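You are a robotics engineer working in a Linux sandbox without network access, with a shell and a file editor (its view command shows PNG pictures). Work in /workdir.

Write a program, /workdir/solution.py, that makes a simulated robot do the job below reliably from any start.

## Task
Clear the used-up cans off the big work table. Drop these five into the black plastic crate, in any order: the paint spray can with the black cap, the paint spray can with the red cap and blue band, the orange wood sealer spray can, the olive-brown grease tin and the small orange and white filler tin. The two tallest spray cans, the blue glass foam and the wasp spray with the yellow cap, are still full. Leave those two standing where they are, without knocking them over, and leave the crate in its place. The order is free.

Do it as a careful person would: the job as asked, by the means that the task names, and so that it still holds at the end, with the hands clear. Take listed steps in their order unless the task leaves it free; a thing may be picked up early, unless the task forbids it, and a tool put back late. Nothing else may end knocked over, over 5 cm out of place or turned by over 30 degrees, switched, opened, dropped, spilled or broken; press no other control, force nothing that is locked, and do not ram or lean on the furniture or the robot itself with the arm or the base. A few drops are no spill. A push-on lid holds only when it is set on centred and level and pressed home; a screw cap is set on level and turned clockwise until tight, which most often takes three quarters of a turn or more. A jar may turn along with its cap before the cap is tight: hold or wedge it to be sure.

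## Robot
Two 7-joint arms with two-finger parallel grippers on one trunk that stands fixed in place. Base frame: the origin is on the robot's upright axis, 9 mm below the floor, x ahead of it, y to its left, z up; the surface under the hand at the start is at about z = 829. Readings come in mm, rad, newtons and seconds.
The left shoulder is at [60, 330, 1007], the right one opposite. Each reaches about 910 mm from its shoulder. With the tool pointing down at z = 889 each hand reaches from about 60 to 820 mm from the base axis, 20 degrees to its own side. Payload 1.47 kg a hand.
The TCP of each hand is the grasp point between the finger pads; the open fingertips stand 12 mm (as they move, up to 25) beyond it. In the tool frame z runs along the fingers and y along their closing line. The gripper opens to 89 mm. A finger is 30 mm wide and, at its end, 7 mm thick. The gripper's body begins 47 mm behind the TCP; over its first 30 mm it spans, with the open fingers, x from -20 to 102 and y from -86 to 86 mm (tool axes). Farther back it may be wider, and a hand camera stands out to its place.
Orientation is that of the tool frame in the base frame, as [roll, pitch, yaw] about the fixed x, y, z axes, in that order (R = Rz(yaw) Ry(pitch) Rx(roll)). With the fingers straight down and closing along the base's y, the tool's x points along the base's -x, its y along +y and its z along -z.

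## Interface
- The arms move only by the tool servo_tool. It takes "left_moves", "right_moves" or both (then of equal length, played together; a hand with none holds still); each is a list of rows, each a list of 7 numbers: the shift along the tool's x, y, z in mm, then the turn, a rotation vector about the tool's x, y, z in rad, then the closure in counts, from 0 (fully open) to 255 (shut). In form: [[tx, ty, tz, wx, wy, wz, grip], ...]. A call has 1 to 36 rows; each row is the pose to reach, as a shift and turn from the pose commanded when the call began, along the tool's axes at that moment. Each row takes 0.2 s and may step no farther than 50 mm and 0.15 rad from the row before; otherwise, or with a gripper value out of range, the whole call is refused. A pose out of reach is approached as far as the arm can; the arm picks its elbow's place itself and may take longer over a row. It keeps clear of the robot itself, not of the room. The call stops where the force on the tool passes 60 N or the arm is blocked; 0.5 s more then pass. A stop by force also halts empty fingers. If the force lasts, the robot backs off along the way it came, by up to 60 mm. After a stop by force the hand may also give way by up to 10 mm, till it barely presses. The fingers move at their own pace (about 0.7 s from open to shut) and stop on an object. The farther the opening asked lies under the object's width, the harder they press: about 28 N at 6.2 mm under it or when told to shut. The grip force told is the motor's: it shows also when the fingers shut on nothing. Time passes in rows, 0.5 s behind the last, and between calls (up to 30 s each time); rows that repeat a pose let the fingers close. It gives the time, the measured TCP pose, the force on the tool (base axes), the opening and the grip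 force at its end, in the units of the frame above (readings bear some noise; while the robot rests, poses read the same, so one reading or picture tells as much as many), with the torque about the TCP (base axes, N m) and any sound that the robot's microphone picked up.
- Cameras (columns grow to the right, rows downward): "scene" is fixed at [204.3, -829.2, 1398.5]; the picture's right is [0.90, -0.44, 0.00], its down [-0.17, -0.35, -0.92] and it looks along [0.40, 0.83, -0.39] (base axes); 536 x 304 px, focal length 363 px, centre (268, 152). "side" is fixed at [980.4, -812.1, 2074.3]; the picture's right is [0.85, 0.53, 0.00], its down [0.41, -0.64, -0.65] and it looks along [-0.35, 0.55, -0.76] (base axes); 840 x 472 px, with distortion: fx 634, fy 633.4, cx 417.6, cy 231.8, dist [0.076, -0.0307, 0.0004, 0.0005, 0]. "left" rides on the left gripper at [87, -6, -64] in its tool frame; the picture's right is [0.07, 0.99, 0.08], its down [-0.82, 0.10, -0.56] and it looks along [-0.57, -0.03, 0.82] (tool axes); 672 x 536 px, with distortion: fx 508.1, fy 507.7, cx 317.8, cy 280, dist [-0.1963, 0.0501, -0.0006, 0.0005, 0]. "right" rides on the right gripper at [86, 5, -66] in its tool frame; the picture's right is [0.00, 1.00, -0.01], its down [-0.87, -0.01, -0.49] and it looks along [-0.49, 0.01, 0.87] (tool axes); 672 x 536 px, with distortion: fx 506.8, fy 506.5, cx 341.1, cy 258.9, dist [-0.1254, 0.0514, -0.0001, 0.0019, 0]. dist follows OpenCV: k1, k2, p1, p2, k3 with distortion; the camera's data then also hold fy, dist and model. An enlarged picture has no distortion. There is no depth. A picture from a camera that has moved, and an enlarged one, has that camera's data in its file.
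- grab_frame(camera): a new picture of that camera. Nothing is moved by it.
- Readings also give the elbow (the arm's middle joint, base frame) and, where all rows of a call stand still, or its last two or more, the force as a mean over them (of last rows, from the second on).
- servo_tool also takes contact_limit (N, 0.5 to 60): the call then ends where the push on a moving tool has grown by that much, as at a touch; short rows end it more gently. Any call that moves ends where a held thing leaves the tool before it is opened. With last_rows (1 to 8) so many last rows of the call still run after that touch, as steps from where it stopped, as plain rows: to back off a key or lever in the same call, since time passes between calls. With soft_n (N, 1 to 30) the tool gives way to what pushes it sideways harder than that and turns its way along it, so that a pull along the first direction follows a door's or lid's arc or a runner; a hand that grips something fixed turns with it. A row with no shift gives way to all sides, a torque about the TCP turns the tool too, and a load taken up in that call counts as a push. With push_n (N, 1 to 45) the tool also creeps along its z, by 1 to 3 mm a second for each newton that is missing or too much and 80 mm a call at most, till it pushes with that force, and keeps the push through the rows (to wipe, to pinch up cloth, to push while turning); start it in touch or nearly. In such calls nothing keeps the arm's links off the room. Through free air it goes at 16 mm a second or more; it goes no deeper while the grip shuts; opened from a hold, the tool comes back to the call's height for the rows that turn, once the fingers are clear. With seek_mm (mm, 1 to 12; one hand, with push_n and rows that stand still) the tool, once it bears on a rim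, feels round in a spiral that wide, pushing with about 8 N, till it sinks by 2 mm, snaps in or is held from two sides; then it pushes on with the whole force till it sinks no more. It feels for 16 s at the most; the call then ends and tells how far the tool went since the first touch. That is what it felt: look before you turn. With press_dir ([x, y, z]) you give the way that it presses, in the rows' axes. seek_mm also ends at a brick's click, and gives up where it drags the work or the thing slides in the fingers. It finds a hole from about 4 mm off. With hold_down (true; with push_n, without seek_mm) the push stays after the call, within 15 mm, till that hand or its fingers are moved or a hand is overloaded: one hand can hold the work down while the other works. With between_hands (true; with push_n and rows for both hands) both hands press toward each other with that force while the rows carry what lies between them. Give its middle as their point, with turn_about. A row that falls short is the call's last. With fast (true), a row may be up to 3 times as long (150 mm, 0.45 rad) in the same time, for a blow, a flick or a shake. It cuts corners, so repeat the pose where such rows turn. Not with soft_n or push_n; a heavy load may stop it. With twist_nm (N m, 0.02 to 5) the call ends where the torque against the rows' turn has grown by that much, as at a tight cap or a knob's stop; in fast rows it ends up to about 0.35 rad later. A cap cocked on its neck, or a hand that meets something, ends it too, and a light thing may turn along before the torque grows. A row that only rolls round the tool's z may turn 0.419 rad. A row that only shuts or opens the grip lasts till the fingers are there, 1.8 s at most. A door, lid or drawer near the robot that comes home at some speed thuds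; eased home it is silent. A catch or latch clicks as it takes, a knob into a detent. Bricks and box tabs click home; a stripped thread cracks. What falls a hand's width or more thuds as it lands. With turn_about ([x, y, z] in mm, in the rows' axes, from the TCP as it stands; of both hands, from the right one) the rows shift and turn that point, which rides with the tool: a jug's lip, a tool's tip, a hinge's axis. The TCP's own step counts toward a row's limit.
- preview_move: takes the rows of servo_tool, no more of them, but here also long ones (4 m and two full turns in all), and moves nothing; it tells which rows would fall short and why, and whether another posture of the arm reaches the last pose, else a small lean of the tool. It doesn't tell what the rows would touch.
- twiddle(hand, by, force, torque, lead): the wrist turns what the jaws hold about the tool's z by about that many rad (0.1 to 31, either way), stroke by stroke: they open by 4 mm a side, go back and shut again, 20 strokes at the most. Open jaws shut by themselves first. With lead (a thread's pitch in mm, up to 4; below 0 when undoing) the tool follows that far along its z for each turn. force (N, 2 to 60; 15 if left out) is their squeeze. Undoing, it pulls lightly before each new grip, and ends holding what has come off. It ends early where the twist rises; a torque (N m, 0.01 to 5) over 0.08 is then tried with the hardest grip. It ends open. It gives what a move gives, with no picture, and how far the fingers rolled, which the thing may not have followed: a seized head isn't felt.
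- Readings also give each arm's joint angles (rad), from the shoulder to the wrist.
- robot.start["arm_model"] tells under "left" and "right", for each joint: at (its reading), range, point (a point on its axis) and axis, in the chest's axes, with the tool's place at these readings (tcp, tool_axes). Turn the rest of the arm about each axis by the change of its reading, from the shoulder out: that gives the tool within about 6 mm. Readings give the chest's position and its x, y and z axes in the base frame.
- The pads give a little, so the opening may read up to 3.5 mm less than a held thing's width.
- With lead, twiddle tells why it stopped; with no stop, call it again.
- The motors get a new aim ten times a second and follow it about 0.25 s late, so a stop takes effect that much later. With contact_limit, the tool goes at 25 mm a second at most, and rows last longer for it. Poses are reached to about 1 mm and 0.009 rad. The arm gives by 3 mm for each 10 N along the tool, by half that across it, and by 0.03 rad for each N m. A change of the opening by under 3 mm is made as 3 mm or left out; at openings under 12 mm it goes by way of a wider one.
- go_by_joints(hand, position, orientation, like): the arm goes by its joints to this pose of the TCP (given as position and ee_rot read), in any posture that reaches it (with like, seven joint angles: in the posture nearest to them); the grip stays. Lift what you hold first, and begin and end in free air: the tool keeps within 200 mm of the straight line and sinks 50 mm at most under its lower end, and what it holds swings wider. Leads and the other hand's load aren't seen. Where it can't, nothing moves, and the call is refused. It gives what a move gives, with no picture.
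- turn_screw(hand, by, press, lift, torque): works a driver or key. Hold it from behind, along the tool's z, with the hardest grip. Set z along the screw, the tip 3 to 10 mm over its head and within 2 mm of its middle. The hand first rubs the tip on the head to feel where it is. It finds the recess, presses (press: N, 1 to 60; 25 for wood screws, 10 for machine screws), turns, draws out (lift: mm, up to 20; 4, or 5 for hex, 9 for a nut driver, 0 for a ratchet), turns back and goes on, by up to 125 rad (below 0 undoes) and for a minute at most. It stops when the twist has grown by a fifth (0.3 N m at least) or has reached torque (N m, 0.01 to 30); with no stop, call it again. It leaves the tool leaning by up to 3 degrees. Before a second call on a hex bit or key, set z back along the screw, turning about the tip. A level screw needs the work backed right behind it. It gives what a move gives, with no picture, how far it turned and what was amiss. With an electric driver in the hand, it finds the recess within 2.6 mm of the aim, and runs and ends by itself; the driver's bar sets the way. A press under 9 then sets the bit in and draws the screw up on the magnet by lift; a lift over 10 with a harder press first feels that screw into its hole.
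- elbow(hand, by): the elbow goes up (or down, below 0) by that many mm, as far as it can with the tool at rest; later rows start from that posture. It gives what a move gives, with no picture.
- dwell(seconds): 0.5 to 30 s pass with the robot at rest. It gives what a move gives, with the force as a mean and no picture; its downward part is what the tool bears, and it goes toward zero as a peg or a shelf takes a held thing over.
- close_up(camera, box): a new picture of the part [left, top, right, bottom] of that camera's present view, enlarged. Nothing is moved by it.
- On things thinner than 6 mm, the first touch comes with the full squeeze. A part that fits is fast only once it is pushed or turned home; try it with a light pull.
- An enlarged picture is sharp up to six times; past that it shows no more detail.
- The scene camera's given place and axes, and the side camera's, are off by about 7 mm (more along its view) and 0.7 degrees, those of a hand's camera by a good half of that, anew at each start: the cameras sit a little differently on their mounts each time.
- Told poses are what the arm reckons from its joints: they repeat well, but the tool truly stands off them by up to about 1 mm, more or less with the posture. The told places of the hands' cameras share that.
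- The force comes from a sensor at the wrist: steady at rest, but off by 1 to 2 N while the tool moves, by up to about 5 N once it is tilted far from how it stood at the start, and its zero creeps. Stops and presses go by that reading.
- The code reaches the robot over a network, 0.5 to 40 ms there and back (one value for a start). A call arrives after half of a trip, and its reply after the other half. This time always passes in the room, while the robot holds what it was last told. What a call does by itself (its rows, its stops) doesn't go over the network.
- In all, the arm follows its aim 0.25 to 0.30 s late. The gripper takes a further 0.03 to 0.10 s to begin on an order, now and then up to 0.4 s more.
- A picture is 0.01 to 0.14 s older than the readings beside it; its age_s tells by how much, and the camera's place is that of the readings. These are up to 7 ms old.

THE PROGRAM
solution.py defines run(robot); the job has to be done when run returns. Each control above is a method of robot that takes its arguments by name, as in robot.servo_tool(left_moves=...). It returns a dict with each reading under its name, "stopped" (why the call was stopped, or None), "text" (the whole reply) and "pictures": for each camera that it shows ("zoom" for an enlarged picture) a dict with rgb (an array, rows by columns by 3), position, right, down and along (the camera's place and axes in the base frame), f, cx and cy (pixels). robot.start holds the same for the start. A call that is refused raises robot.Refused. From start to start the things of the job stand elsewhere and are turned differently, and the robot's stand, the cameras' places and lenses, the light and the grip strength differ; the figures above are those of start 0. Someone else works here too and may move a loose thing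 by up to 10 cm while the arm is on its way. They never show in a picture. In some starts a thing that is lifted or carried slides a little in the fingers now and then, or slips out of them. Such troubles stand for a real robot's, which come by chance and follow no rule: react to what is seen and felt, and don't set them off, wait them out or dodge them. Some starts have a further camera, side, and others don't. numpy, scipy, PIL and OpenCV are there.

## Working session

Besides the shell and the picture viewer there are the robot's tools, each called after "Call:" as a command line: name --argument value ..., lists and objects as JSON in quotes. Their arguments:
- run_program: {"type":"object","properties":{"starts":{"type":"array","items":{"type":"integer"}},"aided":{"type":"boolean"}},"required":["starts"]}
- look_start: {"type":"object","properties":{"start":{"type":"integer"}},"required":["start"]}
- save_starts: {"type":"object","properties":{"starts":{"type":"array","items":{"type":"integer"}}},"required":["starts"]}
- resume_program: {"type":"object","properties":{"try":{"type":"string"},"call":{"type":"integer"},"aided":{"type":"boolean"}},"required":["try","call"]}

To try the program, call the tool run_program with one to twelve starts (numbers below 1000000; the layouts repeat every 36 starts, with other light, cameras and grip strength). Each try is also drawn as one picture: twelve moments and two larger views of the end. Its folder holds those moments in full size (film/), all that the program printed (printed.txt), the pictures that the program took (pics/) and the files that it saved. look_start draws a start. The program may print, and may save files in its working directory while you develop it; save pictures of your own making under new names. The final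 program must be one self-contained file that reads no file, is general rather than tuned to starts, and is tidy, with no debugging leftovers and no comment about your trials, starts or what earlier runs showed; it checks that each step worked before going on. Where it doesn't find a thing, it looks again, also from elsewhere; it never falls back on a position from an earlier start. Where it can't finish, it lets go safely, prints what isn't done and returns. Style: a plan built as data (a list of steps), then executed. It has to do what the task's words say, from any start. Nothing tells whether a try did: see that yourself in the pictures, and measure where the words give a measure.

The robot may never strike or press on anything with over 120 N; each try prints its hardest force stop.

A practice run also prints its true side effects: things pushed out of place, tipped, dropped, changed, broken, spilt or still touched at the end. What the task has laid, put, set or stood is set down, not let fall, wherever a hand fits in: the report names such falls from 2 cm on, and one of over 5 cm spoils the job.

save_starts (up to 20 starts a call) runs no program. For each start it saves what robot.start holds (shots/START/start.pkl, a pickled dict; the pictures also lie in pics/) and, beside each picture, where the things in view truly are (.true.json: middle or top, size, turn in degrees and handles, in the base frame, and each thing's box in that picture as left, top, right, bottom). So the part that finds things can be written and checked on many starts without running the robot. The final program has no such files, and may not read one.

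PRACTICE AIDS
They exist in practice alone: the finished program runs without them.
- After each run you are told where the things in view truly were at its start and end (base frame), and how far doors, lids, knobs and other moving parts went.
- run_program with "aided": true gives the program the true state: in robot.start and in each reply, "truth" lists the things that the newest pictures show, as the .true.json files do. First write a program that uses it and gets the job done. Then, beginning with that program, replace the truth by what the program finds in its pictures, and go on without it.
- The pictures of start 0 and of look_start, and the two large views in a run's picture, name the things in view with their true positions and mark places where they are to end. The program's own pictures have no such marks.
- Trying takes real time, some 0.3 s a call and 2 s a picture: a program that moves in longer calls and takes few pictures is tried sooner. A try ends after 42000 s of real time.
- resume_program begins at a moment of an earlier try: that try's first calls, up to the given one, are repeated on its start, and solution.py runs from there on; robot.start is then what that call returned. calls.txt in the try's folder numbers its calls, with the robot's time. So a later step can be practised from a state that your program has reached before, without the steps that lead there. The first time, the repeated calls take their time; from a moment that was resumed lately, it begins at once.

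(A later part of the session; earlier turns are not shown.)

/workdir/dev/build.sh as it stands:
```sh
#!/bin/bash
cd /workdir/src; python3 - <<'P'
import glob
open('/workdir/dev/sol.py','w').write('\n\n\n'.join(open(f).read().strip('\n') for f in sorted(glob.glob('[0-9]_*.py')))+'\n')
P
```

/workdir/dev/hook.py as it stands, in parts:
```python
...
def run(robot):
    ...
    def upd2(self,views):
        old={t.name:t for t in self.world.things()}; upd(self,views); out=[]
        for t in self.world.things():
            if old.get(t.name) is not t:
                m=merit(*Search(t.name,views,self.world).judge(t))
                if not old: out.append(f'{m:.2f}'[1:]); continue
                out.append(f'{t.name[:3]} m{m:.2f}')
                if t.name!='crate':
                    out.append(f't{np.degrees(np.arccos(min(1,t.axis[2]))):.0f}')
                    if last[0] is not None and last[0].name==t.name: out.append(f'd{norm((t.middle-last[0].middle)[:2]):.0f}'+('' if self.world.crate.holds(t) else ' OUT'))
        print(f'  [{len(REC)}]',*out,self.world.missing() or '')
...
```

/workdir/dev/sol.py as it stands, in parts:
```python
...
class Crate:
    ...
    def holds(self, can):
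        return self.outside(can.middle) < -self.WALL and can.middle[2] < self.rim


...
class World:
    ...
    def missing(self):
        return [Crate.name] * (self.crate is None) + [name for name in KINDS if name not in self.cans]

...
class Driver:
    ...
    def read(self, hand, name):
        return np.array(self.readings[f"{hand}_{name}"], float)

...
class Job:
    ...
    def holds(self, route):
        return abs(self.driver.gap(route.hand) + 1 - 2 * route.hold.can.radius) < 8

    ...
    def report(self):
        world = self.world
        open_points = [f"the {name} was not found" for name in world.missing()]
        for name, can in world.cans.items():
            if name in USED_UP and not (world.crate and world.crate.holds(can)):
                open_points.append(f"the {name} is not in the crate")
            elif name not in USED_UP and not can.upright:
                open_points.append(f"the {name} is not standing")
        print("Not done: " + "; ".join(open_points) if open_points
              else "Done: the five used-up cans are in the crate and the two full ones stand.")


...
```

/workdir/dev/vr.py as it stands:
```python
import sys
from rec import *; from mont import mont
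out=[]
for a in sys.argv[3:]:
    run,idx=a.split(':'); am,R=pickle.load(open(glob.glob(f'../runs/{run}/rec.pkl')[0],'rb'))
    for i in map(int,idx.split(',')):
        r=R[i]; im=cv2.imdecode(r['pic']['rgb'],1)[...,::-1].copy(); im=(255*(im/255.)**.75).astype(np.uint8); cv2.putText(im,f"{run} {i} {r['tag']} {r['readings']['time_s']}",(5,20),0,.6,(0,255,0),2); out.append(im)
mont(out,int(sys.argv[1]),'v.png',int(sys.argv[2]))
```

Call:
run_program --starts '[3,4,8,9,10,14]'

```text
start 3: the program ran to its end; ended at 290 s after 162 calls; force stops 0; side effects: none; picture: runs/023_start3/film.png
truly, at the start (base frame, mm): black paint can middle [489.0, -27.0, 902.0], turned -70.0 degrees; scrap crate middle [813.0, -167.0, 900.0], turned 85.0 degrees; red paint can middle [457.0, -598.0, 912.0], turned 171.0 degrees; wood sealer can middle [587.0, -90.0, 909.0], turned -136.0 degrees; grease tin middle [577.0, 52.0, 892.0], turned 177.0 degrees; filler tin middle [355.0, -234.0, 882.0], turned 14.0 degrees; glass foam can middle [349.0, 94.0, 942.0], turned 51.0 degrees; wasp spray can middle [469.0, -323.0, 939.0], turned 164.0 degrees; spray can cap middle [349.0, 94.0, 1059.0], turned 51.0 degrees; spray can cap middle [469.0, -323.0, 1054.0], turned 164.0 degrees; spray can cap middle [489.0, -27.0, 979.0], turned -70.0 degrees; spray can cap middle [587.0, -90.0, 994.0], turned -136.0 degrees
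truly, at the end (base frame, mm): black paint can middle [765.0, -70.0, 860.0], turned 148.0 degrees; scrap crate middle [813.0, -166.0, 900.0], turned 85.0 degrees; red paint can middle [866.0, -180.0, 861.0], turned -28.0 degrees; wood sealer can middle [809.0, -134.0, 861.0], turned 147.0 degrees; grease tin middle [746.0, -280.0, 904.0], turned 129.0 degrees; filler tin middle [871.0, -309.0, 894.0], turned -45.0 degrees; glass foam can middle [349.0, 94.0, 942.0], turned 51.0 degrees; wasp spray can middle [469.0, -323.0, 939.0], turned 164.0 degrees; spray can cap middle [469.0, -323.0, 1054.0], turned 164.0 degrees
truly, parts that move: nail slides from 0 (shut) to 22 (open) mm: 0 at the start, 0 to 0 on the way, 0 at the end; right screw slides from 0 (shut) to 22 (open) mm: 0 at the start, 0 to 0 on the way, 0 at the end; left screw slides from 0 (shut) to 22 (open) mm: 0 at the start, 0 to 0 on the way, 0 at the end
  [14] .40 .49 .48 .47 .47 .48 .51 .41 
red r 0.3/5.9 f20   [25] red m0.47 t90 d16 
bla r 0.7/6.6 f53   [36] red m0.46 t91 bla m0.37 t91 d21 
woo r 0.8/10.7 f80   [47] woo m0.44 t89 d3 red m0.43 t90 bla m0.31 t91 
gre r 0.4/5.1 f80U   [56] gre m0.37 t0 d5 
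fil r 0.6/9.0 f100U   [65] fil m0.45 t0 d2 
Done: the five used-up cans are in the crate and the two full ones stand.

start 4: the program ran to its end; ended at 283 s after 161 calls; force stops 0; side effects: none; picture: runs/023_start4/film.png
truly, at the start (base frame, mm): black paint can middle [570.0, 38.0, 912.0], turned 49.0 degrees; scrap crate middle [862.0, -200.0, 911.0], turned -97.0 degrees; red paint can middle [397.0, -503.0, 923.0], turned 39.0 degrees; wood sealer can middle [429.0, -234.0, 920.0], turned 83.0 degrees; grease tin middle [652.0, -147.0, 901.0], turned 38.0 degrees; filler tin middle [372.0, -360.0, 891.0], turned 78.0 degrees; glass foam can middle [625.0, 225.0, 953.0], turned 106.0 degrees; wasp spray can middle [470.0, -331.0, 950.0], turned 166.0 degrees; spray can cap middle [470.0, -331.0, 1067.0], turned 166.0 degrees; spray can cap middle [429.0, -234.0, 1006.0], turned 83.0 degrees; spray can cap middle [397.0, -503.0, 1011.0], turned 39.0 degrees; spray can cap middle [625.0, 225.0, 1072.0], turned 106.0 degrees
truly, at the end (base frame, mm): black paint can middle [853.0, -227.0, 871.0], turned -15.0 degrees; scrap crate middle [862.0, -200.0, 911.0], turned -97.0 degrees; red paint can middle [930.0, -254.0, 871.0], turned 156.0 degrees; wood sealer can middle [775.0, -175.0, 871.0], turned -14.0 degrees; grease tin middle [746.0, -324.0, 913.0], turned 55.0 degrees; filler tin middle [879.0, -98.0, 903.0], turned 19.0 degrees; glass foam can middle [625.0, 225.0, 953.0], turned 106.0 degrees; wasp spray can middle [470.0, -331.0, 950.0], turned 166.0 degrees; spray can cap middle [470.0, -331.0, 1067.0], turned 166.0 degrees
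truly, parts that move: nail slides from 0 (shut) to 22 (open) mm: 0 at the start, 0 to 0 on the way, 0 at the end; right screw slides from 0 (shut) to 22 (open) mm: 0 at the start, 0 to 0 on the way, 0 at the end; left screw slides from 0 (shut) to 22 (open) mm: 0 at the start, 0 to 0 on the way, 0 at the end
  [14] .36 .51 .50 .49 .48 .46 .47 .49 
red r 0.2/8.2 f50   [25] red m0.48 t91 d12 
woo l 0.5/12.7 f186   [36] red m0.46 t91 woo m0.42 t88 d27 
bla r 0.6/11.2 f100   [47] red m0.40 t88 bla m0.34 t91 d23 woo m0.37 t88 
fil r 0.3/5.8 f35U   [56] fil m0.46 t0 d9 
gre r 0.6/8.1 f185U   [65] red m0.38 t92 gre m0.33 t0 d23 bla m0.36 t91 
Done: the five used-up cans are in the crate and the two full ones stand.

start 8: the program ran to its end; ended at 384 s after 214 calls; force stops 0; side effects: none; picture: runs/023_start8/film.png
truly, at the start (base frame, mm): black paint can middle [422.0, 455.0, 894.0], turned -146.0 degrees; scrap crate middle [777.0, 58.0, 891.0], turned 89.0 degrees; red paint can middle [466.0, -220.0, 904.0], turned 74.0 degrees; wood sealer can middle [435.0, -14.0, 902.0], turned -90.0 degrees; grease tin middle [461.0, 196.0, 887.0], turned 127.0 degrees; filler tin middle [553.0, 81.0, 877.0], turned 104.0 degrees; glass foam can middle [367.0, 164.0, 933.0], turned 99.0 degrees; wasp spray can middle [551.0, -136.0, 931.0], turned 1.0 degrees; spray can cap middle [367.0, 164.0, 1047.0], turned 99.0 degrees; spray can cap middle [551.0, -136.0, 1043.0], turned 1.0 degrees; spray can cap middle [435.0, -14.0, 984.0], turned -90.0 degrees; spray can cap middle [466.0, -220.0, 989.0], turned 74.0 degrees; spray can cap middle [422.0, 455.0, 970.0], turned -146.0 degrees
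truly, at the end (base frame, mm): black paint can middle [684.0, 98.0, 854.0], turned -180.0 degrees; scrap crate middle [777.0, 58.0, 891.0], turned 90.0 degrees; red paint can middle [870.0, 90.0, 854.0], turned 0.0 degrees; wood sealer can middle [749.0, 69.0, 854.0], turned -178.0 degrees; grease tin middle [810.0, 137.0, 898.0], turned -125.0 degrees; filler tin middle [814.0, -46.0, 888.0], turned 58.0 degrees; glass foam can middle [367.0, 164.0, 933.0], turned 99.0 degrees; wasp spray can middle [551.0, -136.0, 931.0], turned 1.0 degrees; spray can cap middle [367.0, 164.0, 1047.0], turned 99.0 degrees
truly, parts that move: left screw slides from 0 (shut) to 22 (open) mm: 0 at the start, 0 to 0 on the way, 0 at the end; right screw slides from 0 (shut) to 22 (open) mm: 0 at the start, 0 to 0 on the way, 0 at the end; teal drill trigger slides from 0 (shut) to 8 (open) mm: -0 at the start, -0 to -0 on the way, -0 at the end; nail slides from 0 (shut) to 22 (open) mm: 0 at the start, 0 to 0 on the way, 0 at the end
  [14] .41 .50 .49 .50 .48 .47 .42 .39 
bla l 0.3/5.9 f20 Could not lift the black paint can: stopped in row 6 (left hand): the held thing left the tool; the commanded pose is now the measured one
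  [22] bla m0.40 t0 d532 OUT 
bla l 0.3/5.9 f20 Could not lift the black paint can: stopped in row 7 (left hand): the held thing left the tool; the commanded pose is now the measured one
  [30] bla m0.38 t88 d444 OUT 
red r 0.3/9.9 f120 s26 Could not hold the red paint can: it slid 26 mm in the fingers
  [38] red m0.46 t0 d401 OUT 
red r 0.3/9.8 f120   [49] red m0.46 t91 d51 
bla l 0.4/6.8 f160   [58] red m0.39 t90 bla m0.37 t90 d32 
woo r 0.5/12.1 f120   [69] red m0.43 t91 woo m0.40 t90 d17 bla m0.31 t93 
gre l 0.4/6.0 f80U   [78] gre m0.43 t0 d2 
fil r 0.5/4.6 f100U   [87] fil m0.46 t0 d11 red m0.31 t89 
Done: the five used-up cans are in the crate and the two full ones stand.

start 9: the program ran to its end; ended at 310 s after 161 calls; force stops 0; side effects: none; picture: runs/023_start9/film.png
truly, at the start (base frame, mm): black paint can middle [476.0, 9.0, 907.0], turned 174.0 degrees; scrap crate middle [864.0, -106.0, 900.0], turned -91.0 degrees; red paint can middle [433.0, -379.0, 917.0], turned -66.0 degrees; wood sealer can middle [611.0, -183.0, 915.0], turned 110.0 degrees; grease tin middle [536.0, -73.0, 895.0], turned 100.0 degrees; filler tin middle [505.0, -261.0, 885.0], turned 30.0 degrees; glass foam can middle [570.0, 61.0, 948.0], turned -91.0 degrees; wasp spray can middle [566.0, -407.0, 945.0], turned 47.0 degrees; spray can cap middle [433.0, -379.0, 1007.0], turned -66.0 degrees; spray can cap middle [476.0, 9.0, 987.0], turned 174.0 degrees; spray can cap middle [570.0, 61.0, 1069.0], turned -91.0 degrees; spray can cap middle [566.0, -407.0, 1063.0], turned 47.0 degrees; spray can cap middle [611.0, -183.0, 1002.0], turned 110.0 degrees
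truly, at the end (base frame, mm): black paint can middle [805.0, -175.0, 864.0], turned 29.0 degrees; scrap crate middle [865.0, -106.0, 900.0], turned -91.0 degrees; red paint can middle [957.0, -71.0, 864.0], turned -179.0 degrees; wood sealer can middle [885.0, -53.0, 884.0], turned -69.0 degrees; grease tin middle [795.0, -23.0, 906.0], turned 40.0 degrees; filler tin middle [843.0, -113.0, 862.0], turned 29.0 degrees; glass foam can middle [570.0, 61.0, 948.0], turned -91.0 degrees; wasp spray can middle [566.0, -407.0, 945.0], turned 47.0 degrees; spray can cap middle [566.0, -407.0, 1063.0], turned 47.0 degrees
truly, parts that move: left screw slides from 0 (shut) to 22 (open) mm: 0 at the start, 0 to 0 on the way, 0 at the end; right screw slides from 0 (shut) to 22 (open) mm: 0 at the start, 0 to 0 on the way, 0 at the end; nail slides from 0 (shut) to 22 (open) mm: 0 at the start, 0 to 0 on the way, 0 at the end
  [14] .41 .53 .50 .48 .49 .50 .43 .44 
red r 0.3/9.0 f121   [25] red m0.49 t91 d113 
bla r 2.4/11.1 f83   [36] red m0.43 t92 bla m0.34 t91 d41 
fil r 0.4/5.1 f65U   [45] fil m0.41 t91 d80 red m0.39 t87 bla m0.32 t90 
woo r 0.6/11.7 f81   [56] woo m0.45 t76 d46 fil m0.33 t90 red m0.29 t89 
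gre r 0.3/5.7 f80U   [65] gre m0.36 t0 d3 
Done: the five used-up cans are in the crate and the two full ones stand.

start 10: the program ran to its end; ended at 406 s after 217 calls; force stops 0; side effects: none; picture: runs/023_start10/film.png
truly, at the start (base frame, mm): black paint can middle [565.0, 17.0, 918.0], turned -124.0 degrees; scrap crate middle [836.0, -87.0, 905.0], turned -89.0 degrees; red paint can middle [418.0, -603.0, 929.0], turned -132.0 degrees; wood sealer can middle [478.0, -150.0, 926.0], turned 170.0 degrees; grease tin middle [475.0, -47.0, 901.0], turned -78.0 degrees; filler tin middle [506.0, -251.0, 891.0], turned -176.0 degrees; glass foam can middle [530.0, 117.0, 961.0], turned -14.0 degrees; wasp spray can middle [420.0, -406.0, 958.0], turned 84.0 degrees; spray can cap middle [530.0, 117.0, 1088.0], turned -14.0 degrees; spray can cap middle [420.0, -406.0, 1082.0], turned 84.0 degrees; spray can cap middle [478.0, -150.0, 1018.0], turned 170.0 degrees; spray can cap middle [565.0, 17.0, 1002.0], turned -124.0 degrees
truly, at the end (base frame, mm): black paint can middle [892.0, -171.0, 907.0], turned -12.0 degrees; scrap crate middle [838.0, -89.0, 905.0], turned -89.0 degrees; red paint can middle [880.0, -54.0, 871.0], turned -32.0 degrees; wood sealer can middle [753.0, -75.0, 871.0], turned -1.0 degrees; grease tin middle [823.0, -28.0, 912.0], turned -147.0 degrees; filler tin middle [829.0, -225.0, 902.0], turned -176.0 degrees; glass foam can middle [530.0, 117.0, 961.0], turned -14.0 degrees; wasp spray can middle [420.0, -406.0, 958.0], turned 84.0 degrees; spray can cap middle [420.0, -406.0, 1082.0], turned 84.0 degrees
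truly, parts that move: nail slides from 0 (shut) to 22 (open) mm: 0 at the start, 0 to 0 on the way, 0 at the end; right screw slides from 0 (shut) to 22 (open) mm: 0 at the start, 0 to 0 on the way, 0 at the end; left screw slides from 0 (shut) to 22 (open) mm: 0 at the start, 0 to 0 on the way, 0 at the end
  [14] .41 .52 .50 .47 .43 .44 .43 .38 
red r 0.2/7.5 f36   [25] red m0.28 t88 d26 
woo r 2.1/7.4 f141   [36] woo m0.31 t89 d6 red m0.31 t89 
gre r 0.3/6.0 f80U   [45] gre m0.32 t0 d2 red m0.28 t89 
bla r 0.4/12.2 f81   [56] bla m0.21 t34 d63 ['red paint can']
  [70] ['red paint can']
  [84] ['red paint can']
fil r 0.5/6.1 f120U   [93] fil m0.38 t0 d28 bla m0.22 t51 ['red paint can']
Not done: the red paint can was not found

start 14: the program ran to its end; ended at 268 s after 160 calls; force stops 0; side effects: none; picture: runs/023_start14/film.png
truly, at the start (base frame, mm): black paint can middle [533.0, 314.0, 912.0], turned 114.0 degrees; scrap crate middle [849.0, -184.0, 907.0], turned 86.0 degrees; red paint can middle [544.0, -649.0, 922.0], turned -34.0 degrees; wood sealer can middle [543.0, -67.0, 920.0], turned 126.0 degrees; grease tin middle [419.0, 62.0, 904.0], turned 43.0 degrees; filler tin middle [470.0, -330.0, 894.0], turned -112.0 degrees; glass foam can middle [815.0, 125.0, 951.0], turned -17.0 degrees; wasp spray can middle [603.0, -216.0, 949.0], turned 58.0 degrees; spray can cap middle [543.0, -67.0, 1003.0], turned 126.0 degrees; spray can cap middle [533.0, 314.0, 988.0], turned 114.0 degrees; spray can cap middle [603.0, -216.0, 1062.0], turned 58.0 degrees
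truly, at the end (base frame, mm): black paint can middle [810.0, -148.0, 871.0], turned 178.0 degrees; scrap crate middle [849.0, -184.0, 907.0], turned 86.0 degrees; red paint can middle [839.0, -324.0, 871.0], turned 86.0 degrees; wood sealer can middle [945.0, -150.0, 871.0], turned 176.0 degrees; grease tin middle [880.0, -168.0, 915.0], turned -49.0 degrees; filler tin middle [873.0, -254.0, 905.0], turned -167.0 degrees; glass foam can middle [815.0, 125.0, 951.0], turned -17.0 degrees; wasp spray can middle [603.0, -216.0, 949.0], turned 58.0 degrees
truly, parts that move: right screw slides from 0 (shut) to 22 (open) mm: 0 at the start, 0 to 0 on the way, 0 at the end; nail slides from 0 (shut) to 22 (open) mm: 0 at the start, 0 to 0 on the way, 0 at the end; left screw slides from 0 (shut) to 22 (open) mm: 0 at the start, 0 to 0 on the way, 0 at the end
  [14] .38 .50 .48 .47 .47 .46 .45 .49 
red r 0.3/7.0 f160   [25] red m0.39 t88 d3 
bla r 1.7/7.3 f160   [36] red m0.40 t90 bla m0.39 t88 d44 
woo r 0.6/11.4 f183   [47] woo m0.41 t90 d64 red m0.35 t91 
fil r 0.3/6.9 f80U   [56] fil m0.48 t0 d6 woo m0.32 t88 
gre r 0.4/6.1 f100U   [65] gre m0.41 t0 d1 woo m0.20 t91 
Done: the five used-up cans are in the crate and the two full ones stand.
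```

```bash
cd /workdir/dev && python3 vr.py 3 560 023_start10:42,53,90 023_start9:62 023_start14:62 023_start4:62
```

```text
(no output)
```

View /workdir/dev/v.png

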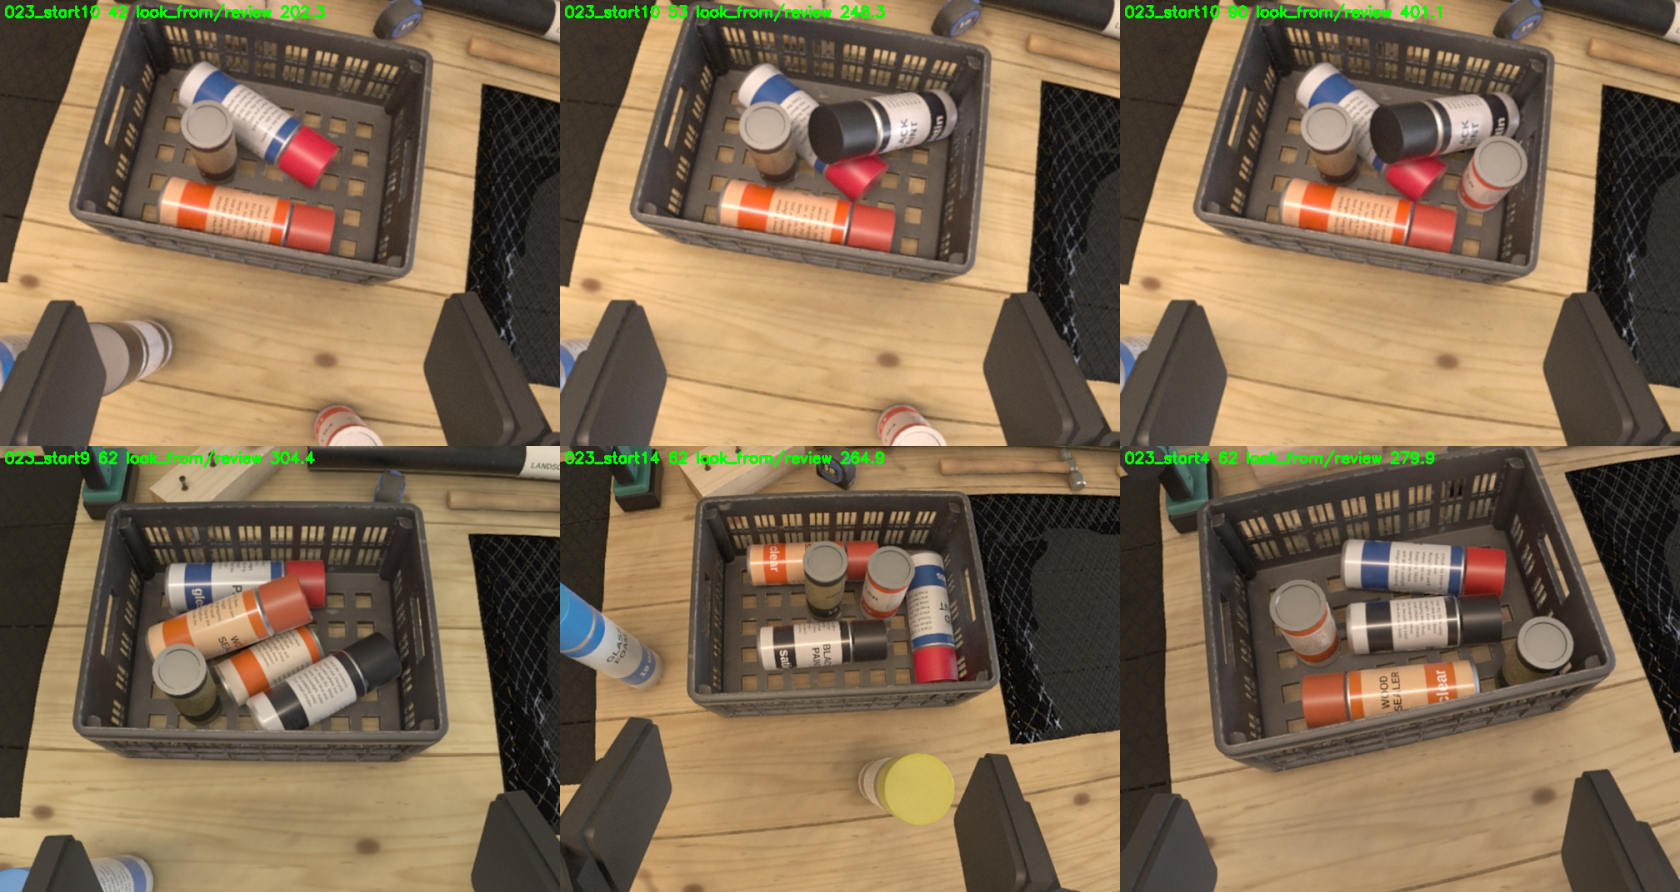

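```bash
cd /workdir/src && python3 - <<'E'
s=open('6_job.py').read()
s=s.replace('''        open_points = [f"the {name} was not found" for name in world.missing()]
''','''        for name in world.dropped_in.intersection(world.missing()):
            print(f"The {name} was let go in the crate; it can't be made out there, nor anywhere else.")
        open_points = [f"the {name} was not found" for name in world.missing() if name not in world.dropped_in]
''')
open('6_job.py','w').write(s)
s=open('../dev/hook.py').read()
s=s.replace("                out.append(f'{t.name[:3]} m{m:.2f}')","                if t.name in self.world.dropped_in and t.name!=last[0].name and self.world.crate.holds(t): continue\n                out.append(f'{t.name[:3]} m{m:.2f}')")
open('../dev/hook.py','w').write(s)
E
cd ../dev; ./build.sh; cat sol.py hook.py > ../solution.py
```

```text
(no output)
```

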